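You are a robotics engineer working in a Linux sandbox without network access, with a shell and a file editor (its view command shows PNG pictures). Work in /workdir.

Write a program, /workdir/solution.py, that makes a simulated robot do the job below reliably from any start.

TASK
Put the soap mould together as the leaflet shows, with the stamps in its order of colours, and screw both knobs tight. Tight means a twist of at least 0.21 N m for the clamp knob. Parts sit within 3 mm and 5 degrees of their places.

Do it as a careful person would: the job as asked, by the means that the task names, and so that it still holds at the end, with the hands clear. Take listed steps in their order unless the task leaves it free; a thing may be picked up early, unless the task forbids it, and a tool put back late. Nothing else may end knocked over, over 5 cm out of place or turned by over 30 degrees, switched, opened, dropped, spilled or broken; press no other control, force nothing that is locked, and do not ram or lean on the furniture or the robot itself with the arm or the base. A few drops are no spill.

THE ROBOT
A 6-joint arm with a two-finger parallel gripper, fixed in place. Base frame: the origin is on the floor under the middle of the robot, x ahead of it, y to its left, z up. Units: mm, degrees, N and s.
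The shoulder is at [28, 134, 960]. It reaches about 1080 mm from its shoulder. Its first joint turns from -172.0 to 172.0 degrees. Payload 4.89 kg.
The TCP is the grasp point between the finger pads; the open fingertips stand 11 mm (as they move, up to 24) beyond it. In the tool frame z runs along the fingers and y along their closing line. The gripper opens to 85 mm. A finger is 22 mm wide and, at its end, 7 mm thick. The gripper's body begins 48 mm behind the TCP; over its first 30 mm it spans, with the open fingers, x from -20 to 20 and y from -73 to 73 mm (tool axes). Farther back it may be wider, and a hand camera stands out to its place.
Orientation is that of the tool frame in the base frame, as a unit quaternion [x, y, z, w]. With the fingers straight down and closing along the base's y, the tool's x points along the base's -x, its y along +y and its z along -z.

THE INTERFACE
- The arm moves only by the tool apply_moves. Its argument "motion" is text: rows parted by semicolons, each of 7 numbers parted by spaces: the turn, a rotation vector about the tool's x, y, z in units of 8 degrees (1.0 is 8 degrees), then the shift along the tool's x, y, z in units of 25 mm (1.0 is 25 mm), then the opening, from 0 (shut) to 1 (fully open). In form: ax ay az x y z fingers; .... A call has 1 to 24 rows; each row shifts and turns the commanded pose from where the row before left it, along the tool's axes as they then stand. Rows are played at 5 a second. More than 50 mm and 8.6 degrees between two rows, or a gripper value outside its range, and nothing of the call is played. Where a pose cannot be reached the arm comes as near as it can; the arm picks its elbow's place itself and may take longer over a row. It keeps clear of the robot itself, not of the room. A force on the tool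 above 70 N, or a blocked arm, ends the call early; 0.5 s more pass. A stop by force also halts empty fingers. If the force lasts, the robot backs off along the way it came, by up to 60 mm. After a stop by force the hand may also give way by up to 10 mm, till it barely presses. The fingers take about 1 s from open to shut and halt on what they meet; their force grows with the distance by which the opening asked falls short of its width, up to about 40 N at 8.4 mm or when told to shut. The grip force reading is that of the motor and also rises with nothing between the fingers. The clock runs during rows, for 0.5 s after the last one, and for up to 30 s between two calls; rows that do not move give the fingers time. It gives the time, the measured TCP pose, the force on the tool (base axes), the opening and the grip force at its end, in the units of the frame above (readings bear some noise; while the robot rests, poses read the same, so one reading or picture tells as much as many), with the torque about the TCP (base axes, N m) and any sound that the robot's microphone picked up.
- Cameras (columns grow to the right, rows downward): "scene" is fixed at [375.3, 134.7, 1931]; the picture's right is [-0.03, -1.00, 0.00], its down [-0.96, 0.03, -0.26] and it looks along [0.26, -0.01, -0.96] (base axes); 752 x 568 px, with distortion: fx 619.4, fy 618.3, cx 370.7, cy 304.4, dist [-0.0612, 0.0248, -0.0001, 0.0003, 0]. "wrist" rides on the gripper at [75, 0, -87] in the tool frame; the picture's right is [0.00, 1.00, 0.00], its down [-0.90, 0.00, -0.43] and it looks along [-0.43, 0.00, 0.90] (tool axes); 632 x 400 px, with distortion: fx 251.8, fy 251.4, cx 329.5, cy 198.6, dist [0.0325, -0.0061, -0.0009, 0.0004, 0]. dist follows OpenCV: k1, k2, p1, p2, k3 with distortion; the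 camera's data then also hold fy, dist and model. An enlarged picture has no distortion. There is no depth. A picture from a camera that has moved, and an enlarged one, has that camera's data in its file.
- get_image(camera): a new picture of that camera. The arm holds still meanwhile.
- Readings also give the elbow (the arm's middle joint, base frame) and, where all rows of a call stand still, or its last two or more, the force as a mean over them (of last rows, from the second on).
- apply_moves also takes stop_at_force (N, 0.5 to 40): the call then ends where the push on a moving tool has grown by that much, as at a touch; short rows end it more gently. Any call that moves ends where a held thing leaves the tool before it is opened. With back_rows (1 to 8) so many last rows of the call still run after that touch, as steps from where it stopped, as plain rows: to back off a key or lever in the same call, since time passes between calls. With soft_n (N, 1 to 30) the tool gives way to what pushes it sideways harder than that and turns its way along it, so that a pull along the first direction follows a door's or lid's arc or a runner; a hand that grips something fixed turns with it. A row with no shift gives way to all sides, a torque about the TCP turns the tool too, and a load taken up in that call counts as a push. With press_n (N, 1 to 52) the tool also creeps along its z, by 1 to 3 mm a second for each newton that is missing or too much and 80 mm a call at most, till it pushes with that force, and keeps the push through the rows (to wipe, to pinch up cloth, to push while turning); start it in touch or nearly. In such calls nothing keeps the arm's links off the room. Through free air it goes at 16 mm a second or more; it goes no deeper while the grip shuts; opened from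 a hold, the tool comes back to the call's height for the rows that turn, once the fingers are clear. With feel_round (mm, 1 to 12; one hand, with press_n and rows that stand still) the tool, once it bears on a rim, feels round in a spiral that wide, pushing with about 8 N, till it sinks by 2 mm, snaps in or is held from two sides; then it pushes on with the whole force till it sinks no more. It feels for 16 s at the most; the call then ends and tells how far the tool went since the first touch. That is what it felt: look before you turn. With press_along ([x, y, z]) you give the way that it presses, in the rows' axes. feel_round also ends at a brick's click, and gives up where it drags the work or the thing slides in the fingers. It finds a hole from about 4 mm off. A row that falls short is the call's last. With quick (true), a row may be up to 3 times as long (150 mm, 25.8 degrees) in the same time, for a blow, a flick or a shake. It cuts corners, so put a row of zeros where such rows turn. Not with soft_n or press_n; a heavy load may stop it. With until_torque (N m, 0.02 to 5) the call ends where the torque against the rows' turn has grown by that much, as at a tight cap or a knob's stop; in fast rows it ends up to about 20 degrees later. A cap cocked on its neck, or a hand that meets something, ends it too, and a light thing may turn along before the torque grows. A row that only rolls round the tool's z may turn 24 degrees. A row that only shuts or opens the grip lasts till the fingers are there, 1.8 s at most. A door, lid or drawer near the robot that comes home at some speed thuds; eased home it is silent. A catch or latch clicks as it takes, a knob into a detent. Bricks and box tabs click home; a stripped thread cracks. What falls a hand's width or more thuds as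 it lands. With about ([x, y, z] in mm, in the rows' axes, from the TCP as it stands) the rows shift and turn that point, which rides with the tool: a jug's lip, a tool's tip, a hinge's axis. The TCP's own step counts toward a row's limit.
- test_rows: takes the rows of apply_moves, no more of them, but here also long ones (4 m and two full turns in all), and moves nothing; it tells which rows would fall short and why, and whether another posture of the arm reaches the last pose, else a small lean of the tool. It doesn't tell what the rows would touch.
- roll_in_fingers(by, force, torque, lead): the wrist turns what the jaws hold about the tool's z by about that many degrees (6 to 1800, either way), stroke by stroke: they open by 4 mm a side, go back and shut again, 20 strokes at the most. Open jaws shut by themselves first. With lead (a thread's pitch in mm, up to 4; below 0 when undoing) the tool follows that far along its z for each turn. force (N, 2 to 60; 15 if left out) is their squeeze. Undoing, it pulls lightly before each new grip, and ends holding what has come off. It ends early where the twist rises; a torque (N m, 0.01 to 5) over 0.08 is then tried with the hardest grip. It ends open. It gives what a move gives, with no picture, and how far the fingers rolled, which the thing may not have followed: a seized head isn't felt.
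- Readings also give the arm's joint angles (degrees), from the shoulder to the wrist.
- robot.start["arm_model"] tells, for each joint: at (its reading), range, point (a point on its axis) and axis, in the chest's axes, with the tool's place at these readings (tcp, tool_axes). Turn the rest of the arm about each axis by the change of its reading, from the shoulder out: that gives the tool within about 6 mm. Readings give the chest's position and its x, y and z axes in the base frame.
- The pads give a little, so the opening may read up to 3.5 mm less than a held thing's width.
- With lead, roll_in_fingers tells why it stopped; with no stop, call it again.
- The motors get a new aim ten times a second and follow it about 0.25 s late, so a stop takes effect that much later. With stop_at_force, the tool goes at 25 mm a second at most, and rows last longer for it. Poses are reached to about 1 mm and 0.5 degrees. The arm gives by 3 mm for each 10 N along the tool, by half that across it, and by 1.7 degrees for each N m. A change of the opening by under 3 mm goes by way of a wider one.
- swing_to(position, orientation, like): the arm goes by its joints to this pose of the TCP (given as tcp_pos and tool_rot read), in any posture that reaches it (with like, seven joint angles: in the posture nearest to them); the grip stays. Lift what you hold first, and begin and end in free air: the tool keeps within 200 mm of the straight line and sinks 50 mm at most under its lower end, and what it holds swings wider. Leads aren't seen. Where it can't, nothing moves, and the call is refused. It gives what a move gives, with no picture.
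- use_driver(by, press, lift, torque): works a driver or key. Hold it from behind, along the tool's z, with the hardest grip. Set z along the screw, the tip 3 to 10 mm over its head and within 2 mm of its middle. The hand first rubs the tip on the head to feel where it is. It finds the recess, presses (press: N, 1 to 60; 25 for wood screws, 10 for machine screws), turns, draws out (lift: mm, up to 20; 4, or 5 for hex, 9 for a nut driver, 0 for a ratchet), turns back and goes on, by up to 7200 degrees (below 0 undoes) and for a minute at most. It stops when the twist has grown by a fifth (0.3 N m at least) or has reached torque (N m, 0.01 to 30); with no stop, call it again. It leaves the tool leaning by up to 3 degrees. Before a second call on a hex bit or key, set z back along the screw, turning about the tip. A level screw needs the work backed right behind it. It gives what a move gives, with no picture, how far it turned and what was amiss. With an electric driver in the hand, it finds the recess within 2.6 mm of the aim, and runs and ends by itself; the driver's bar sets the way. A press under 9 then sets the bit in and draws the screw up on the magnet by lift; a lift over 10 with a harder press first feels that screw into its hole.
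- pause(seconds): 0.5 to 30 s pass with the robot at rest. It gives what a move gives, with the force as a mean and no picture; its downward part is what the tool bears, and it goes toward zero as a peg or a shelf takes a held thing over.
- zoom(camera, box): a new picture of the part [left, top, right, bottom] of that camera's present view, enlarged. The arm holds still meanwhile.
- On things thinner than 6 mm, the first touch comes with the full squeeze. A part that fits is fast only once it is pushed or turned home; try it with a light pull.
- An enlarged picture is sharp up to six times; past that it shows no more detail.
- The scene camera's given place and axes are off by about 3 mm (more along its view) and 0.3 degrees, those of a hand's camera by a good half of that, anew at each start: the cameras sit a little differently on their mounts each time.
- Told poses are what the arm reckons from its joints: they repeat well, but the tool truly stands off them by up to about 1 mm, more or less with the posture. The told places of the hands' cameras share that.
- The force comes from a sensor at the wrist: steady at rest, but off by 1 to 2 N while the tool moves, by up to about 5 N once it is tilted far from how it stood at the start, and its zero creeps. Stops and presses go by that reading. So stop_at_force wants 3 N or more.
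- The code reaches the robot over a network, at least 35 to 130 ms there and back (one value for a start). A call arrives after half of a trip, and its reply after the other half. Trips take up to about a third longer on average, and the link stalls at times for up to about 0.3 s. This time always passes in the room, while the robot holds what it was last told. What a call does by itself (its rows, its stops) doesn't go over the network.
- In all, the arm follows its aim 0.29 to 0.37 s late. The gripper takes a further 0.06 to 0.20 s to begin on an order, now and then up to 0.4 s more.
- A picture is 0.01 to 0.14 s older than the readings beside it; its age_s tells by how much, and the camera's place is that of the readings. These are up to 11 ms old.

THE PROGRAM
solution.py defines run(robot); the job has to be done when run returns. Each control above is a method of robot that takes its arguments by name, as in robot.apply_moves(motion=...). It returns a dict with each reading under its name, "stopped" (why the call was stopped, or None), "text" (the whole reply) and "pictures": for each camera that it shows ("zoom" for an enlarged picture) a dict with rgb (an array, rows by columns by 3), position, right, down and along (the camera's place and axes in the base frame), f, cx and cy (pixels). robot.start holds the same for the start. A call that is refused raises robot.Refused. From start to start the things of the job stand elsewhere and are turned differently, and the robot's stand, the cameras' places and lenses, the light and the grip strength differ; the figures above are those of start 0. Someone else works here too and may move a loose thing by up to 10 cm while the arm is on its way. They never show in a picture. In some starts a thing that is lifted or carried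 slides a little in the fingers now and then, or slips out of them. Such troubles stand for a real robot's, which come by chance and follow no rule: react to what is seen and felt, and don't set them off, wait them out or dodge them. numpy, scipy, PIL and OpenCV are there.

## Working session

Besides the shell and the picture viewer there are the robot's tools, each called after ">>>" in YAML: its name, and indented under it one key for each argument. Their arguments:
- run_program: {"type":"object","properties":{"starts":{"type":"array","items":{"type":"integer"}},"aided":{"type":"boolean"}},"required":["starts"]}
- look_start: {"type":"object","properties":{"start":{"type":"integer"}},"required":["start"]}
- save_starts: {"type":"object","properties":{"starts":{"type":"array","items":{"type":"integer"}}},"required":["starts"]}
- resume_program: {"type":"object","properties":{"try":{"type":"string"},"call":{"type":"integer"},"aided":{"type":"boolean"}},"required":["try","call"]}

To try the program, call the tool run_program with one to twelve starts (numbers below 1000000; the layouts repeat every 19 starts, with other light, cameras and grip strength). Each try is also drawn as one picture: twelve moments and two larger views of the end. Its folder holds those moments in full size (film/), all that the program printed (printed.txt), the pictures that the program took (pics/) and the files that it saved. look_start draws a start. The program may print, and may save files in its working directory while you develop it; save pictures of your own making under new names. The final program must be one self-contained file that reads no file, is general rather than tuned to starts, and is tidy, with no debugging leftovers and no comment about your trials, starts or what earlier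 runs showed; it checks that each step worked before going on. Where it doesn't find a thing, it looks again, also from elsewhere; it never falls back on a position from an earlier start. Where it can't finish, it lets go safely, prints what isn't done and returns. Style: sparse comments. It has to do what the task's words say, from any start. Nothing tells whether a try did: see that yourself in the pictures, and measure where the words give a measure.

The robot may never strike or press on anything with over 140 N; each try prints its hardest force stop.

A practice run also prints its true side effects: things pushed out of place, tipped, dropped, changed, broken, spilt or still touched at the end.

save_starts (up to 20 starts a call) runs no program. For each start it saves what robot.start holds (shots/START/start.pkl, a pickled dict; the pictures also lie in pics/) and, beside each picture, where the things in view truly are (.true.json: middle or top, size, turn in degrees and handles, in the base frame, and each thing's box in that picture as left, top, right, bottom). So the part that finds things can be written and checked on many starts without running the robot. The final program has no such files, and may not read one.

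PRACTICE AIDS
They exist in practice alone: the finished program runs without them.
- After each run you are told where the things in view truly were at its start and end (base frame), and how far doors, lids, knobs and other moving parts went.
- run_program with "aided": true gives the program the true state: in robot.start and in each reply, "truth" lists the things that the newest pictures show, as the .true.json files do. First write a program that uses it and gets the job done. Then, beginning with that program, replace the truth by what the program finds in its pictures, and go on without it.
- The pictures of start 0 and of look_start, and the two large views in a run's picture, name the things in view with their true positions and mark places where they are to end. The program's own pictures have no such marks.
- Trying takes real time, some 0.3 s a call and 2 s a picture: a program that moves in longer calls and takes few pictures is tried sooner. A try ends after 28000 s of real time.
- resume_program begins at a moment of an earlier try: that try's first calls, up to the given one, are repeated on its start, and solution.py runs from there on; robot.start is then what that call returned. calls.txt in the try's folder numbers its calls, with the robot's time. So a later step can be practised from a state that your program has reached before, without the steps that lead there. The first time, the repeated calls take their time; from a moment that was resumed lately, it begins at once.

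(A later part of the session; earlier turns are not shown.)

```bash
cd /workdir && cat src/a_geometry.py src/b_kit.py src/c_arm.py
```

```text
"""Assembles the soap mould from its leaflet. Units: mm, degrees, N; poses are 4 x 4 matrices."""
import functools
import itertools

import cv2
import numpy as np
from scipy import ndimage, optimize
from scipy.spatial.transform import Rotation

X, Y, Z = np.eye(3)


class Trouble(Exception):
    """A step went wrong in a way that a new look and a new try may mend."""


class Jam(Trouble):
    """A part was offered to its place and did not go in."""


# ---------------------------------------------------------------- poses

def unit(v):
    return v / (np.linalg.norm(v, axis=-1, keepdims=True) + 1e-12)


def pose(rotation, position):
    T = np.eye(4)
    T[:3, :3], T[:3, 3] = rotation, position
    return T


def shift(x=0.0, y=0.0, z=0.0):
    return pose(np.eye(3), (x, y, z))


def turn(axis, degrees):
    return pose(cv2.Rodrigues(np.radians(degrees) * np.asarray(axis, float))[0], 0)


def twist(step):
    """The pose of a shift and a rotation vector in degrees."""
    return shift(*step[:3]) @ turn(step[3:], 1)


def inv(T):
    return pose(T[:3, :3].T, -T[:3, :3].T @ T[:3, 3])


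def carry(T, points):
    return np.asarray(points, float) @ T[:3, :3].T + T[:3, 3]


def gap(A, B):
    """Shift and rotation vector from A to B, in A's axes."""
    D = inv(A) @ B
    return np.r_[D[:3, 3], Rotation.from_matrix(D[:3, :3]).as_rotvec(degrees=True)]


def apart(A, B):
    step = gap(A, B)
    return np.linalg.norm(step[:3]), np.linalg.norm(step[3:])


def angle(u, v):
    return np.degrees(np.arccos(np.clip(unit(u) @ unit(v), -1, 1)))


def bearing(v):
    return np.degrees(np.arctan2(v[1], v[0]))


def swing(u, v):
    """The shortest turn that takes direction u to v."""
    axis = np.cross(u, v)
    return turn(unit(axis) if np.linalg.norm(axis) > 1e-9 else X, angle(u, v))


def about(point, T):
    return shift(*point) @ T @ shift(*-np.asarray(point, float))


def raised(T, height):
    return shift(z=height) @ T


def downward(position, heading, pitch=0.0):
    """A tool pose with the fingers down and the camera's side toward the heading."""
    return shift(*position) @ turn(Z, heading) @ turn(X, 180) @ turn(Y, pitch)


class Solid:
    """A box, or a cylinder round its own z."""

    def __init__(self, T, half, disc=False):
        self.T, self.half, self.disc = T, np.asarray(half, float), disc

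    def moved(self, T):
        return Solid(T @ self.T, self.half, self.disc)

    def distance(self, points):
        local = np.abs((points - self.T[:3, 3]) @ self.T[:3, :3])
        if self.disc:
            over = np.stack([np.hypot(local[..., 0], local[..., 1]), local[..., 2]], -1) - self.half[1:]
        else:
            over = local - self.half
        return np.sqrt((np.maximum(over, 0) ** 2).sum(-1)) + np.minimum(over.max(-1), 0)

    def entry(self, start, end, grow=0.0):
        """The share of the way from start to end at which a line enters; over 1 if it does not."""
        local, way = (start - self.T[:3, 3]) @ self.T[:3, :3], (end - start) @ self.T[:3, :3] + 1e-9
        half = self.half * ((0.85, 0.85, 1) if self.disc else 1) + grow
        a, b = (-half - local) / way, (half - local) / way
        enter, leave = np.minimum(a, b).max(-1), np.maximum(a, b).min(-1)
        return np.where((enter < leave) & (leave > 0), enter, np.inf)

    def hides(self, eye, points, grow=0.0):
        return self.entry(eye, points, grow) < 1

    def skin(self, spacing):
        """Points all over the surface."""
        axes = [np.linspace(-h, h, int(np.ceil(2 * h / spacing)) + 1) for h in self.half]
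        grid = np.stack(np.meshgrid(*axes, indexing="ij"), -1).reshape(-1, 3)
        grid = grid[(np.abs(grid) >= self.half - 1e-6).any(1)]
        if self.disc:
            grid[:, :2] *= np.minimum(1, self.half[0] / (np.hypot(*grid[:, :2].T) + 1e-9))[:, None]
        return carry(self.T, grid)


def block(xs, ys, zs, disc=False):
    low, high = np.sort([xs, ys, zs], axis=1).T
    return Solid(shift(*(low + high) / 2), (high - low) / 2, disc)


class Obstacles:
    def __init__(self, solids):
        self.solids = solids
        self.poses, self.halves = np.array([s.T for s in solids]), np.array([s.half for s in solids])

    def room(self, points, radii=0.0):
        """The least distance to some balls, counted up to 30 mm."""
        middle = (points.min(0) + points.max(0)) / 2
        spread = (np.linalg.norm(points - middle, axis=1) + radii).max()
        local = np.einsum("ni,nij->nj", middle - self.poses[:, :3, 3], self.poses[:, :3, :3])
        bounds = np.linalg.norm(np.maximum(np.abs(local) - self.halves, 0), axis=1) - spread
        least = 30.0
        for index in np.argsort(bounds):
            if bounds[index] > least or least < -3:
                break
            least = min(least, (self.solids[index].distance(points) - radii).min())
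        return least

    def ground(self, points, depth=120.0):
        """The height of the first surface under each point."""
        middle, spread = points.mean(0), np.ptp(points, axis=0).max()
        shares = [solid.entry(points, points - depth * Z, -1.2)
                  for solid in self.solids if solid.distance(middle) < spread + depth]
        return points[:, 2] + 1.2 - depth * np.clip(np.min(shares + [np.ones(len(points))], axis=0), 0, 1)


# ---------------------------------------------------------------- the kit
# The mould's frame lies in the middle of the base's top face, x pointing away from the red mark.
# A part's frame lies in its middle, x along its length, z up as it is fitted, slots toward +y.

MAT, TABLE = -18.0, -27.0
MAT_X, MAT_Y = (-238.0, 118.0), (-449.0, 449.0)
TABLE_X, TABLE_Y = (-278.0, 575.0), (-660.0, 660.0)
WALL_TOP = 40.0
STUD_Y, STUD_TOP = 139.0, 68.5
RACK_X, RACK_HEIGHT = (-105, -15), 13.0
RACK_SLOTS = {215: 11, 259: 11, 302: 5, 341: 5, 380: 5, 419: 5}  # places along y and widths
BENCH_HEIGHT = 740.0
HUES = {"green": 125, "blue": 220, "yellow": 47, "pink": 348}
MATERIALS = {  # hue, saturation and value, with the leaflet's paper at 200
    "green": ((105, 155), (0.22, 1), (40, 999)), "blue": ((205, 235), (0.36, 1), (40, 999)),
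    "yellow": ((43, 62), (0.47, 1), (70, 999)), "pink": ((315, 359), (0.17, 0.55), (70, 999)),
    "brown": ((10, 29), (0.17, 0.62), (45, 190)), "wood": ((28, 45), (0.14, 0.55), (115, 999)),
    "white": ((0, 360), (0, 0.14), (150, 999)), "black": ((0, 360), (0, 0.5), (0, 72))}


def edge(a, b, normal_1, normal_2, spacing=4.0):
    """Rows of point, direction and the normals of the two faces that meet there."""
    a, b = np.asarray(a, float), np.asarray(b, float)
    length = np.linalg.norm(b - a)
    margin = min(1.5, 0.3 * length) / length
    share = np.linspace(margin, 1 - margin, max(3, int(length / spacing)))[:, None]
    return np.hstack([a + share * (b - a), np.tile(np.r_[unit(b - a), normal_1, normal_2], (len(share), 1))])


def ring(centre, radius, slopes=(90, 90), count=24, lobes=0.0):
    """A round edge between two faces whose normals rise by these slopes."""
    turns = np.arange(count) * 2 * np.pi / count

    def rim(t):
        return (radius - lobes * (1 + np.cos(8 * t)))[:, None] * np.c_[np.cos(t), np.sin(t), 0 * t]

    along = unit(rim(turns + 1e-3) - rim(turns - 1e-3))
    normals = [np.cos(slope) * np.cross(along, Z) + np.sin(slope) * Z for slope in np.radians(slopes)]
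    return np.hstack([centre + rim(turns), along, *normals])


def marking(xs, ys, spacing=4.0):
    corners = [(xs[i], ys[j], 0) for i, j in ((0, 0), (1, 0), (1, 1), (0, 1))]
    return [edge(a, b, Z, Z, spacing) for a, b in zip(corners, corners[1:] + corners[:1])]


def prism(outline, depth, axes=(X, Y, Z)):
    """The edges of a counter-clockwise outline drawn out along the third axis."""
    u, v, w = axes
    corners = [a * u + b * v for a, b in outline]
    lines = []
    for a, b, c in zip(corners, corners[1:] + corners[:1], corners[2:] + corners[:2]):
        normal, following = unit(np.cross(b - a, w)), unit(np.cross(c - b, w))
        for face in (w, -w):
            lines.append(edge(a + face * depth / 2, b + face * depth / 2, face, normal))
        if np.cross(normal, following) @ w > 0:
            lines.append(edge(b - w * depth / 2, b + w * depth / 2, normal, following))
    return lines


def slotted(length, width, slots, depth, flipped=False):
    """A rectangle with slots, given as (place, width), in its upper side."""
    outline = [(-length / 2, -width / 2), (length / 2, -width / 2), (length / 2, width / 2)]
    for place, size in sorted(slots, reverse=True):
        outline += [(place + size / 2, width / 2), (place + size / 2, width / 2 - depth),
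                    (place - size / 2, width / 2 - depth), (place - size / 2, width / 2)]
    outline.append((-length / 2, width / 2))
    return [(-a, -b) for a, b in outline] if flipped else outline


class Shape:
    def __init__(self, name, size, lines, material, twins=(), disc=False):
        self.name, self.size, self.material = name, np.array(size, float), material
        self.edges = np.vstack(lines)
        self.line = np.concatenate([[i] * len(rows) for i, rows in enumerate(lines)])
        self.twins = [np.eye(4)] + list(twins)  # turns that leave it the same
        self.disc, self.thin = disc, size[1] < 6
        self.solid = Solid(np.eye(4), self.size / 2, disc)

    def stray(self, A, B):
        """How far any corner moves from one pose to the other."""
        corners = self.solid.skin(400)
        return np.linalg.norm(carry(A, corners) - carry(B, corners), axis=1).max()


def wall(name, size, slots):
    lines = prism(slotted(size[0], size[1], slots, 4), size[2])
    return Shape(name, size, lines, "wood", [turn(Y, 180)])


def divider(name, length, places, from_below):
    outline = slotted(length, 40, [(place, 4.5) for place in places], 20, from_below)
    return Shape(name, (length, 4, 40), prism(outline, 4, (X, Z, -Y)), "white", [turn(Z, 180)])


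def clamp_bar():
    lines = prism(slotted(185.4, 19.5, [(0, 169.5)], 7.5, True), 36, (X, Z, -Y))
    lines += [ring(9.75 * Z, 4.85), ring(-2.25 * Z, 4.85, (-90, -90))]
    return Shape("clamp bar", (185.4, 36, 19.5), lines, "brown", [turn(Z, 180)])


def stamp(colour):
    lines = [ring(4.5 * Z, 17, (90, 0), 48), ring(-6 * Z, 17, (-90, 0), 48)]
    return Shape(colour + " stamp", (34, 34, 12), lines, colour, [turn(Z, a) for a in range(15, 360, 15)], True)


def knob():
    lines = [ring(9 * s * Z, radius, (90 * s, 90 * s)) for s in (1, -1) for radius in (6.05, 4.3)]
    lines += [ring(z * Z, radius, slopes, 64, 0.96) for z, radius, slopes in (
        (8.9, 14.6, (90, 45)), (7.3, 16, (45, 0)), (-4.7, 16, (0, -45)), (-6.3, 14.6, (-45, -90)))]
    return Shape("knob", (32, 32, 18), lines, "black", [turn(Z, a) for a in range(45, 360, 45)], True)


def mould_base():
    lines = marking((-97.9, 97.9), (-164.8, 164.8), 8) + marking((-97.9, -87.9), (-59.4, 59.4))[:3]
    for x in (-78, 78):
        lines += marking((x - 6.1, x + 6.1), (-155.6, 155.6), 8)
    lines += [ring((x, y, 6.45), 3, count=16) for x, y in PEGS]
    lines += [ring((0, y, STUD_TOP), 3, count=16) for y in (-STUD_Y, STUD_Y)]
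    base = Shape("base", (196, 330, 18), lines, "wood")
    base.solid = block((-98, 98), (-165, 165), (MAT, 0))
    return base


def leaflet_pose(x, y, yaw):
    """The leaflet standing with the middle of its foot at x, y; its own x runs to the right, its y up."""
    return shift(x, y, TABLE + 5) @ turn(Z, yaw - 90) @ turn(X, 60) @ shift(y=148.5)


PEGS = [(x, y) for x in (37, -37) for y in (90, 30, -30, -90)]  # in the leaflet's reading order
SIDE = wall("mould side", (309.4, 12, 45), [(-123, 10.5), (-60, 4.5), (0, 4.5), (60, 4.5), (123, 10.5)])
END = wall("mould end", (151, 10, 40), [(0, 4.5)])
LONG = divider("long divider", 243, (-60, 0, 60), False)
SHORT = divider("short divider", 151, (0,), True)
BOARDS = (SIDE, END, LONG, SHORT)
BAR, KNOB, BASE = clamp_bar(), knob(), mould_base()
STAMPS = {colour: stamp(colour) for colour in HUES}
LEAFLET = Shape("leaflet", (420, 297, 2), marking((-210, 210), (-148.5, 148.5), 10), "white")
LEAFLET_ROOM = block((-290, 290), (-150, 170), (-200, 35)).moved(leaflet_pose(150, 0, 0))  # where the leaflet may stand
KIT = {SIDE: 2, END: 2, LONG: 1, SHORT: 3, BAR: 2, KNOB: 2, **{shape: 2 for shape in STAMPS.values()}}


class Place:
    """Where a part belongs, and how far above that it meets its peg, slot or stud.

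    A board goes in corner first: tipping holds its roll and pitch and how far short of the slot's corner it starts.
    """

    def __init__(self, shape, T, mouth, tipping=None):
        self.shape, self.T, self.mouth, self.tipping = shape, T, mouth, tipping


def places(order):
    """The leaflet's steps, given its order of colours."""
    return ([Place(STAMPS[colour], shift(x, y, 6), 6.5) for colour, (x, y) in zip(order, PEGS)]
            + [Place(SIDE, shift(78 * s, 0, 17.5) @ turn(Z, 90 * s), 5, (8, 1, 1.8, 1.8)) for s in (1, -1)]
            + [Place(END, shift(0, 123 * s, 20) @ turn(Z, 90 + 90 * s), 40, (8, 2, 1.5, 1.8)) for s in (1, -1)]
            + [Place(LONG, shift(0, 0, 20) @ turn(Z, 90), 40, (10, 1.3, 1.5, 1.6))]
            + [Place(SHORT, shift(0, y, 20), 40, (10, 2, 1.5, 1.6)) for y in (0, 60, -60)]
            + [Place(BAR, shift(0, STUD_Y * s, 42.25), STUD_TOP - 40) for s in (1, -1)]
            + [Place(KNOB, shift(0, STUD_Y * s, 61), STUD_TOP - 52) for s in (1, -1)])


def surroundings():
    """The table and the walls round it."""
    return ([block(TABLE_X, TABLE_Y, (TABLE - 60, TABLE)), block((TABLE_X[1] + 10, 800), (-800, 800), (-800, 1500))]
            + [block((-1500, 800), (sign * 672, sign * 900), (-800, 1500)) for sign in (-1, 1)])


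def fixtures():
    """The mat, the base and the rack, in the mould's frame."""
    solids = [block(MAT_X, MAT_Y, (TABLE - 5, MAT)), BASE.solid]
    for sign in (-1, 1):
        solids.append(block((-4, 4), (sign * STUD_Y - 4, sign * STUD_Y + 4), (0, STUD_TOP), True))
        solids += [block((x * 74, x * 111), (sign * 140, sign * 178), (MAT, MAT + 10)) for x in (-1, 1)]
    solids += [block((x - 3.5, x + 3.5), (y - 3.5, y + 3.5), (0, 6.5), True) for x, y in PEGS]
    for x, (y, slot), s in itertools.product(RACK_X, RACK_SLOTS.items(), (-1, 1)):
        solids.append(block((x - 8, x + 8), (y + s * slot / 2, y + s * (slot / 2 + 7)), (MAT, MAT + RACK_HEIGHT)))
    return solids


# ---------------------------------------------------------------- the arm

FULL_OPEN = 85.0
ROLL_LIMIT = 167.0
CAMERA_PITCH = 25.5
CAMERA = shift(75, 0, -87) @ turn(Y, -CAMERA_PITCH) @ turn(Z, 90)


def tip_length(opening):
    """How far the fingertips stand beyond the TCP."""
    return np.sqrt(57.5 ** 2 - (opening / 2 - 5.7) ** 2) - 33


def finger_solids(opening):
    tip, inner = tip_length(opening), opening / 2
    solids = [block((-20, 20), (-38, 38), (-100, -54))]
    for s in (-1, 1):
        solids += [block((-11, 11), (s * inner, s * (inner + 7.5)), (tip - 18, tip)),
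                   block((-11, 11), (s * inner, s * (inner + 14)), (tip - 37, tip - 18)),
                   block((-16, 16), (s * inner, s * (inner + 32)), (tip - 55, tip - 37)),
                   block((-20, 20), (s * 8, s * max(inner + 33, 54)), (-64, tip - 55)),
                   block((-14, 14), (s * 30, s * 75), (-96, -56))]
    return solids


@functools.lru_cache(None)
def hand_balls(opening):
    """The fingers and the rest of the hand, each as points and radii in the tool's frame."""
    solids = finger_solids(opening)
    fingers = np.vstack([solid.skin(5) for solid in solids if solid.half[0] < 12])
    links = np.vstack([solid.skin(12) for solid in solids if solid.half[0] >= 12])
    balls = np.array([(0, 0, -105, 45), (0, 0, -140, 45), (0, 0, -175, 45), (81, 0, -100, 26), (55, 0, -118, 17),
                      (-48, 0, -95, 24), (-48, 0, -118, 24)], float)
    return (fingers, 0.0), (links, 2.0), (balls[:, :3], balls[:, 3])


class Arm:
    UPPER, FORE, OFFSET, WRIST, TOOL = 425.0, 392.0, 134.0, 100.0, 242.0

    def __init__(self, robot):
        self.robot = robot
        self.origin = np.add(robot.start["chest position"], robot.start["arm_model"]["point"][0])
        self.opening = FULL_OPEN
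        self.read(robot.start)
        self.aim = self.T

    def read(self, reply):
        self.reply = reply
        self.T = pose(Rotation.from_quat(reply["tool_rot"]).as_matrix(), reply["tcp_pos"])
        self.force = np.array(reply.get("mean force", reply["contact_force"]))
        self.width = reply["gripper_width"]
        return reply

    def posture(self, T):
        """The last joint's angle and the links as balls, or None if T is out of reach."""
        z = T[:3, 2]
        wrist = T[:3, 3] - self.TOOL * z
        offset = wrist - self.origin
        if np.hypot(*offset[:2]) < 260:
            return None
        pan = np.arctan2(offset[1], offset[0]) - np.arcsin(self.OFFSET / np.hypot(*offset[:2]))
        ahead, left = np.array([np.cos(pan), np.sin(pan), 0]), np.array([-np.sin(pan), np.cos(pan), 0])
        if abs(z @ left) > 0.9:
            return None
        outward = unit(np.cross(z, left))
        knuckle = wrist - self.WRIST * outward
        span = knuckle - self.OFFSET * left - self.origin
        length = np.linalg.norm(span)
        if not 190 < length < self.UPPER + self.FORE - 8:
            return None
        lift = np.arctan2(span @ ahead, span[2]) - np.arccos(
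            (self.UPPER ** 2 + length ** 2 - self.FORE ** 2) / (2 * self.UPPER * length))
        elbow = self.origin + self.UPPER * (np.sin(lift) * ahead + np.cos(lift) * Z)
        forearm = self.origin + span - elbow
        fold = np.degrees(np.arctan2(forearm @ ahead, forearm[2]) % (2 * np.pi) + np.arctan2(outward[2], outward @ ahead))
        if fold > 228 - 40 * max(0, z @ left):  # the wrist would meet its stop or the stand
            return None
        roll = np.degrees(np.arctan2(z @ np.cross(-outward, T[:3, 0]), -outward @ T[:3, 0]))
        links = [(wrist + 60 * z, wrist - 30 * z, 3, 48), (wrist, knuckle - 30 * outward, 3, 48),
                 (knuckle, self.origin + span - 30 * left, 4, 50), (self.origin + span, elbow, 8, 48),
                 (elbow - 20 * left, elbow + 160 * left, 3, 68)]
        return (roll, np.vstack([np.linspace(a, b, n) for a, b, n, _ in links]),
                np.concatenate([[r] * n for _, _, n, r in links]))

    def reaches(self, T):
        found = self.posture(T)
        return found is not None and abs(found[0]) < ROLL_LIMIT

    def between(self, A, B, stride=45.0, sweep=8.0):
        """Poses from A to B in a straight line, the wrist rolling the way that its joint allows."""
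        tilt = swing(A[:3, 2], B[:3, 2])
        lean = gap(np.eye(4), tilt)[3:]
        roll = gap(pose((tilt @ A)[:3, :3], 0), pose(B[:3, :3], 0))[5]
        ends = self.posture(A), self.posture(B)
        if None not in ends:
            travel = ends[1][0] - ends[0][0]
            pan = bearing(B[:3, 3] - self.origin) - bearing(A[:3, 3] - self.origin)
            roll += 360 * round((travel - pan - roll) / 360)
        count = max(np.linalg.norm(B[:3, 3] - A[:3, 3]) / stride, (abs(roll) + np.linalg.norm(lean)) / sweep, 1)
        return [pose((turn(lean, s) @ A @ turn(Z, s * roll))[:3, :3], A[:3, 3] + s * (B[:3, 3] - A[:3, 3]))
                for s in np.linspace(0, 1, int(np.ceil(count)) + 1)[1:]]

    def play(self, poses, **options):
        """Moves through the poses, one row each. True if nothing ended the move early."""
        for first in range(0, len(poses), 24):
            rows = []
            for T in poses[first:first + 24]:
                step = gap(self.aim, T)
                rows.append(" ".join("%.5f" % v for v in (*step[3:] / 8, *step[:3] / 25, self.opening / FULL_OPEN)))
                self.aim = T
            reply = self.read(self.robot.apply_moves(motion="; ".join(rows), **options))
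            if reply["stopped"] or "out of reach" in reply["text"]:
                self.aim = self.T
                return False
        return True

    def move(self, *stops, stride=45.0, rest=0, **options):
        poses, last = [], self.aim
        for T in stops:
            if max(apart(last, T)) > 0.01:
                poses += poses[-1:] + self.between(last, T, stride)
            last = T
        return self.play((poses or [last]) + [last] * rest, **options)

    def travel(self, *stops, rest=0):
        """A move through free air; the reckoned aim is trimmed by the readings before and after it."""
        self.aim = self.aim @ twist(0.7 * gap(self.aim, self.T))
        return self.move(*stops, rest=rest)

    def settle(self, T, within=0.25):
        """Brings the tool as near to T as it will come. Each try starts higher, as small steps are ignored."""
        self.travel(T, rest=1)
        for _ in range(3):
            error = gap(self.T, T)
            if np.hypot(*error[:2]) < within and abs(error[2]) < 1 and np.abs(error[3:]).max() < 0.2:
                break
            self.aim = self.T
            self.play([raised(T, 3), raised(T, 1.5), T, T])

    def set_fingers(self, opening):
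        self.opening = float(np.clip(opening, 0, FULL_OPEN))
        self.play([self.aim])

    def still(self):
        """The force at rest."""
        self.play([self.aim] * 2)
        return self.force
```

```bash
cd /workdir && cat src/d_vision.py src/e_bench.py
```

```text
# ---------------------------------------------------------------- pictures and edge fitting

class View:
    """An enlarged picture from the hand's camera."""

    def __init__(self, picture, eye, opening):
        self.eye, self.opening, self.rgb = eye, opening, picture["rgb"]
        axes = np.array([picture["right"], picture["down"], picture["along"]], float).T
        self.told = pose(Rotation.from_matrix(axes).as_matrix(), picture["position"])
        self.f, self.centre = picture["f"], np.array([picture["cx"], picture["cy"]])
        self.levels = {}

    @property
    def mount(self):
        """Where the camera would be if it sat just as it should on the hand."""
        return pose(self.eye.bias[:3, :3].T @ self.told[:3, :3], self.told[:3, 3] - self.eye.bias[:3, 3])

    @property
    def T(self):
        return self.mount @ self.eye.error

    @property
    def tool(self):
        return self.mount @ inv(CAMERA)

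    def level(self, n):
        if n not in self.levels:
            self.levels[n] = cv2.pyrDown(self.level(n - 1)) if n else self.rgb
        return self.levels[n]

    def project(self, points):
        local = carry(inv(self.T), points)
        return local[..., :2] / np.maximum(local[..., 2:], 1) * self.f + self.centre

    def ray(self, pixel):
        return self.T[:3, :3] @ np.r_[(np.asarray(pixel) - self.centre) / self.f, 1]

    def frames(self, pixels, border=4):
        return ((pixels > border) & (pixels < np.array(self.rgb.shape[1::-1]) - 1 - border)).all(-1)

    def shows(self, points, solids=(), grow=1.0):
        """Which points lie in the picture with neither the fingers nor the solids before them."""
        seen = self.frames(self.project(points))
        eye, tool = self.T[:3, 3], self.tool
        for solid in [part.moved(tool) for part in finger_solids(self.opening)] + list(solids):
            if seen.any():
                seen[seen] = ~solid.hides(eye, points[seen], grow)
        return seen

    def free(self):
        """A mask of the pixels that the fingers leave free."""
        mask = np.pad(np.ones(np.array(self.rgb.shape[:2]) - 2, np.uint8), 1)
        for solid in finger_solids(self.opening)[1:]:
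            if solid.T[2, 3] > -70:
                outline = self.project(carry(self.tool, solid.skin(200)))
                hull = cv2.convexHull(np.clip(outline, -9000, 9000).astype(np.int32))
                cv2.fillConvexPoly(mask, hull, 0)
                cv2.polylines(mask, [hull], True, 0, int(self.f / 40))
        return mask

    def colours(self, points):
        pixels = self.project(points).astype(np.float32)
        grid = pixels.reshape(len(pixels), -1, 2)
        found = cv2.remap(self.rgb, grid[..., 0], grid[..., 1], cv2.INTER_LINEAR)
        return found.reshape(*pixels.shape[:-1], 3).astype(float)


class Eye:
    """The hand's camera. bias is how its told pose differs from the tool's readings, in the base's axes;
    error is how far it truly sits from its seat on the hand."""

    def __init__(self, robot, arm):
        self.robot, self.arm = robot, arm
        self.lens = robot.start["pictures"]["wrist"]
        self.size = np.array(self.lens["rgb"].shape[1::-1], float)
        self.error, self.bias, self.biases = np.eye(4), np.eye(4), []

    def zoom(self, middle, times):
        half = self.size / times / 2
        middle = np.clip(middle, half, self.size - half)
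        reply = self.robot.zoom(camera="wrist", box=[float(v) for v in (*middle - half, *middle + half)])
        view = View(reply["pictures"]["zoom"], self, self.arm.width)
        mount = self.arm.T @ CAMERA
        self.biases.append(np.r_[(view.told - mount)[:3, 3], mount[:3, :3] @ gap(mount, view.told)[3:]])
        self.bias = twist(np.median(self.biases[:200], axis=0))
        return view

    def pixels(self, tool, points):
        local = carry(inv(tool @ CAMERA @ self.error), points)
        flat = local[..., :2] / np.maximum(local[..., 2:], 1)
        spread = (flat ** 2).sum(-1, keepdims=True)
        k1, k2 = self.lens["dist"][:2]
        warp = 1 + k1 * np.minimum(spread, 2.5) + k2 * np.minimum(spread, 2.5) ** 2
        return flat * warp * self.lens["f"] + (self.lens["cx"], self.lens["cy"])

    def shoot(self, points, least=2.5, most=6.0):
        """As few pictures as hold the points, each enlarged at least so many times."""
        pixels = self.pixels(self.arm.T, points)
        pixels = pixels[((pixels > 0) & (pixels < self.size)).all(1)]
        if not len(pixels):
            return []
        low, high = pixels.min(0) - 7, pixels.max(0) + 7
        counts = np.ceil((high - low) / self.size * least).astype(int)
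        cell = (high - low) / counts
        times = min(most, (self.size / cell).min())
        middles = [low + cell * (np.array(index) + 0.5) for index in np.ndindex(*counts)]
        return [self.zoom(m, times) for m in middles if (np.abs(pixels - m) < cell / 2).all(1).any()]

    def panorama(self):
        return [self.zoom(self.size * (u, v), 2.4) for v in (0.21, 0.6) for u in (0.3, 0.7)]


class Trace:
    """The edges of a shape that one view shows, and the picture's contrast across them."""
    STEP = 0.5

    def __init__(self, shape, T, view, solids, lengthwise):
        self.view = view
        eye = carry(inv(T), view.T[:3, 3])
        sight = unit(eye - shape.edges[:, :3])
        facing = np.maximum((sight * shape.edges[:, 6:9]).sum(1), (sight * shape.edges[:, 9:]).sum(1))
        keep = (facing > 0.07) & (np.abs((sight * shape.edges[:, 3:6]).sum(1)) < 0.93)
        if not lengthwise:
            keep &= np.abs(shape.edges[:, 3]) < 0.9
        if not shape.disc:
            keep &= ~shape.solid.hides(eye, shape.edges[:, :3], -0.4)
        keep[keep] = view.shows(carry(T, shape.edges[keep, :3]), solids, 0.8)
        self.edges, self.line = shape.edges[keep], shape.line[keep]

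    def scan(self, T, reach):
        view = self.view
        points = carry(T, self.edges[:, :3])
        self.origin = view.project(points)
        along = unit(view.project(points + self.edges[:, 3:6] @ T[:3, :3].T) - self.origin)
        self.across = along[:, ::-1] * (1, -1)
        self.scale = view.f / np.median(carry(inv(view.T), points)[:, 2])
        self.reach = max(2.0, reach * self.scale)
        level = int(np.clip(np.ceil(np.log2(self.reach / 14)), 0, 3))
        self.grain = 2 ** level
        count = int((self.reach / self.grain + 3) / self.STEP)
        steps = np.arange(-count, count + 1) * self.STEP
        self.offsets = steps * self.grain
        line = (self.origin / self.grain)[:, None] + steps[:, None] * self.across[:, None]
        profile = 0
        for aside in (-1.2, 0, 1.2):
            grid = (line + aside * along[:, None]).astype(np.float32)
            profile = profile + cv2.remap(view.level(level), grid[..., 0], grid[..., 1], cv2.INTER_CUBIC,
                                          borderMode=cv2.BORDER_REPLICATE) / np.float32(3)
        slope = ndimage.gaussian_filter1d(profile, 0.75 / self.STEP, axis=1, order=1) / self.STEP
        light = ndimage.uniform_filter1d(profile.mean(2), 9, axis=1)
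        self.contrast = np.linalg.norm(slope, axis=2) / (light + 40)
        self.strength = self.contrast ** 2 / (self.contrast ** 2 + 0.03 ** 2)

    def match(self):
        """For each sample the offset of the likeliest edge, and its strength."""
        c = self.contrast
        peak = np.zeros(c.shape, bool)
        peak[:, 1:-1] = (c[:, 1:-1] >= c[:, :-2]) & (c[:, 1:-1] > c[:, 2:])
        merit = peak * self.strength * c ** 0.3 * np.exp(-(self.offsets / self.reach) ** 2)
        best = np.clip(merit.argmax(1), 1, c.shape[1] - 2)
        rows = np.arange(len(best))
        before, at, after = c[rows, best - 1], c[rows, best], c[rows, best + 1]
        fine = np.clip((before - after) / (2 * (before - 2 * at + after) - 1e-9), -1, 1)
        return self.offsets[best] + fine * self.STEP * self.grain, self.strength[rows, best] * peak[rows, best]

    def slopes(self, T):
        """Pixels across each edge for a step of the part (six numbers) and of the camera (six more)."""
        to_camera = inv(self.view.T) @ T
        local = carry(to_camera, self.edges[:, :3])
        sideways = -(self.across * local[:, :2]).sum(1) / local[:, 2]
        push = np.c_[self.across, sideways] * self.view.f / local[:, 2:]
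        own = push @ to_camera[:3, :3]
        return np.hstack([own, np.radians(np.cross(self.edges[:, :3], own)), -push, -np.radians(np.cross(local, push))])


def traces_of(shape, T, views, solids, lengthwise=True):
    near = [s for s in solids if s.distance(T[:3, 3]) < shape.size.max() / 2 + 120
            and (s.T[2, 3] + np.abs(s.T[2, :3]) @ s.half > T[2, 3] - shape.size.min() / 2 + 2)]
    traces = [Trace(shape, T, view, near, lengthwise) for view in views
              if view.frames(view.project(carry(T, shape.edges[::7, :3]))).any()]
    return [trace for trace in traces if len(trace.edges) > (5 if lengthwise else 1)]


def slide(traces, T, moves, reach):
    """Of some small steps of the part, the one that lays most of its edges on contrast."""
    total = np.zeros(len(moves))
    for trace in traces:
        trace.scan(T, reach)
        index = np.rint((trace.slopes(T)[:, :6] @ moves.T - trace.offsets[0]) / (trace.STEP * trace.grain))
        inside = (index >= 0) & (index < len(trace.offsets))
        merit = trace.strength * np.minimum(trace.contrast / 0.15, 1) ** 0.5
        found = np.take_along_axis(merit, np.where(inside, index, 0).astype(int), 1) * inside
        total += (found / np.sqrt(np.bincount(trace.line)[trace.line])[:, None]).sum(0)
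    return moves[np.argmax(total - 1e-3 * np.linalg.norm(moves, axis=1))]


def tally(traces, T, strict=False):
    """How much edge the pictures bear out, and how much is in sight; short edges count for more than their length."""
    found = total = 0.0
    for trace in traces:
        trace.scan(T, 0.8)
        offset, strength = trace.match()
        miss = np.abs(offset) / np.hypot(1.2, 0.5 * trace.scale)
        hits = np.minimum(strength / 0.5, 1) * (1 / (1 + 6 * miss ** 2) if strict else miss < 1)
        weights = 1 / np.sqrt(np.bincount(trace.line)[trace.line])
        found, total = found + hits @ weights, total + weights.sum()
    return found, total


def fit(shape, T, views, solids=(), slack=(3, 3, 1, 1, 1, 2), search=0.0, reaches=(2, 1.2, 0.7, 0.5), eye=None):
    """Lays a shape's edges on those in the views. Gives its pose and the share of them that is borne out.

    slack is how far the pose may be from T, along and round its own axes; search is the radius of a first
    search over the table; with eye, that camera's error is fitted too.
    """
    traces = traces_of(shape, T, views, solids)
    if not traces:
        return T, 0.0
    if search:
        span = np.linspace(-search, search, 2 * int(min(search / 0.6, 12)) + 1)
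        moves = np.array([(x, y, 0) for x in span for y in span]) @ T[:3, :3]
        T = T @ twist(slide(traces, T, np.hstack([moves, 0 * moves]), 1.3 * search))
        traces = traces_of(shape, T, views, solids) or traces
    guess, count = T, 12 if eye else 6
    stiffness = 1 / np.r_[slack, 2, 2, 2, 0.3, 0.3, 0.3][:count] ** 2
    for reach in reaches:
        slopes, offsets, weights, widths = [], [], [], []
        for trace in traces:
            trace.scan(T, reach)
            offset, strength = trace.match()
            noise = np.hypot(0.5 * trace.grain, 0.12 * trace.scale)
            slopes.append(trace.slopes(T)[:, :count] / noise)
            offsets.append(offset / noise)
            weights.append(strength ** 2 / np.sqrt(np.bincount(trace.line)[trace.line]))
            widths.append(np.full(len(offset), max(1.0, 0.25 * trace.reach / noise)))
        slopes, offsets, weights, widths = map(np.concatenate, (slopes, offsets, weights, widths))
        drift = np.r_[gap(guess, T), gap(np.eye(4), eye.error) if eye else []]
        step = np.zeros(count)
        for loosen in (3, 2, 1.4, 1, 1):
            trust = weights / (1 + ((offsets - slopes @ step) / (widths * loosen)) ** 2) ** 2
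            step = np.linalg.solve(slopes.T @ (slopes * trust[:, None]) + np.diag(stiffness),
                                   slopes.T @ (trust * offsets) - stiffness * drift)
        T = T @ twist(step[:6])
        if eye:
            eye.error = eye.error @ twist(step[6:])
    found, total = tally(traces, T)
    return T, (found + 1.5) / (total + 3)


# ---------------------------------------------------------------- the bench and the ways across it

class Part:
    def __init__(self, shape, T):
        self.shape, self.T = shape, T
        self.fitted, self.tight, self.failures = False, False, 0
        self.missed = []  # tool poses in which it could not be taken

    @property
    def solid(self):
        return self.shape.solid.moved(self.T)


def floor_at(point):
    """The height of what lies under a point of the mould's frame."""
    if abs(point[0]) < BASE.size[0] / 2 and abs(point[1]) < BASE.size[1] / 2:
        return 0.0
    return MAT if MAT_X[0] < point[0] < MAT_X[1] and MAT_Y[0] < point[1] < MAT_Y[1] else TABLE


class Bench:
    """What is known to stand within reach."""

    def __init__(self, arm):
        self.arm = arm
        self.mould = self.frame = self.table = self.leaflet = self.held = self.hold = None
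        self.fixed = [block((300, 1400), (-900, 1100), (0, BENCH_HEIGHT + 100))]
        self.parts, self.gone = [], []

    def set_mould(self, T):
        """Until parts are listed, the table's place is told by the mould's."""
        self.mould = T
        self.frame = shift(*T[:3, 3]) @ turn(Z, bearing(T[:3, 0]))
        self.table = self.table if self.parts else self.frame
        table, *walls = (solid.moved(self.table) for solid in surroundings())
        self.fixed = [table] + [solid.moved(self.frame) for solid in fixtures()] + walls
        self.fixed.append(self.leaflet or LEAFLET_ROOM.moved(self.frame))

    def set_leaflet(self, T):
        self.fixed[-1] = self.leaflet = block((-214, 214), (-155, 152), (-130, 3)).moved(T)

    def local(self, points):
        return carry(inv(self.frame), points)

    def missing(self, shape):
        return KIT[shape] - sum(part.shape is shape for part in self.parts)

    def fitted(self, shape):
        return any(part.shape is shape and part.fitted for part in self.parts)

    def forget(self, part):
        self.parts.remove(part)
        self.gone.append(part)

    def solids(self, *without):
        return self.fixed + [part.solid for part in self.parts if part not in without and part is not self.held]

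    def room(self, T, obstacles, opening, load=None):
        """How much room the hand, its load and the arm have with the tool at T."""
        posture = self.arm.posture(T)
        if posture is None or abs(posture[0]) > ROLL_LIMIT:
            return -np.inf
        groups = hand_balls(round(opening)) + ((load,) if load else ())
        least = 30.0
        for points, radii in groups:
            least = min(least, obstacles.room(carry(T, points), radii))
            if least < -3:
                return least
        return min(least, obstacles.room(posture[1], posture[2] + 12))

    def route(self, goal):
        """The corners of the lowest clear way from the tool's place to the goal, if there is one."""
        arm, obstacles = self.arm, Obstacles(self.solids())
        opening = max(arm.width, arm.opening)
        load = loose_load = None
        if self.held:
            points = carry(self.hold, self.held.shape.solid.skin(6))
            load, loose_load = (points, 0.0), (points, 0.12 * np.linalg.norm(points, axis=1))

        def clear(A, B, margin):
            return all(self.room(T, obstacles, opening, loose_load if margin > 8 else load) > margin
                       for T in arm.between(A, B, 14))

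        start = arm.aim
        tight = [min(self.room(T, obstacles, opening, load), 8) - 1.5 for T in (start, goal)]
        low = max(start[2, 3], goal[2, 3])
        if min(tight) > 6 and clear(start, goal, 20):
            return [goal]
        for pull, detour in ((0, False), (0.7, False), (0, True), (0.7, True)):
            for lift in (0, 12, 25, 40, 60, 85, 120, 170, 230):
                corners = []
                for T in (start, goal):
                    rise = low + lift - T[2, 3]
                    corners.append(shift(*(rise * Z + pull * rise * unit((arm.origin - T[:3, 3]) * (1, 1, 0)))) @ T)
                if detour:
                    corners.insert(1, downward((550, 180, low + lift), 190))
                if (all(clear(A, B, 11) for A, B in zip(corners, corners[1:]))
                        and clear(start, corners[0], tight[0]) and clear(corners[-1], goal, tight[1])):
                    return corners + [goal]
        return None

    def go(self, goal, rest=1):
        arm, corners = self.arm, self.route(goal)
        if not corners and self.room(arm.T, Obstacles(self.solids()), arm.width) < 12:
            inward = unit((arm.origin - arm.T[:3, 3]) * (1, 1, 0))
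            escapes = [shift(*40 * (Z + share * inward)) @ arm.T for share in (0, 1, -1)]
            arm.move(next(filter(arm.reaches, escapes), escapes[0]), stride=10, stop_at_force=15, rest=1)
            corners = self.route(goal)
        if not corners:
            raise Trouble("there is no clear way for the hand")
        if not arm.travel(*corners, rest=rest):
            raise Trouble("the move ended early: %s" % (arm.reply["stopped"] or "out of reach"))

    def vantage(self, target, distance, lean, around=0.0, above=12.0):
        """A clear tool pose from which the camera sees the target at this distance and lean from upright.

        around is the side that it looks from, 0 being the robot's; above is the sight line's angle to the fingers.
        """
        obstacles = Obstacles(self.solids())
        toward = bearing(self.arm.origin - target) % 360
        wanted = (turn(Z, toward + around) @ turn(Y, lean))[:3, 2]
        spare = (turn(Z, toward) @ turn(Y, 55))[:3, 2]
        for share, stretch, heading in itertools.product(np.linspace(0, 1, 11), (1, 1.25), (0, -35, 35)):
            away = unit(wanted + share * (spare - wanted))
            T = downward((0, 0, 0), toward + heading)
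            T = swing((T @ turn(Y, -above))[:3, 2], -away) @ T
            T = shift(*(target + stretch * distance * away - carry(T, CAMERA[:3, 3]))) @ T
            if self.room(T, obstacles, self.arm.opening) > 18:
                return T
        raise Trouble("there is no clear place to look from")
```

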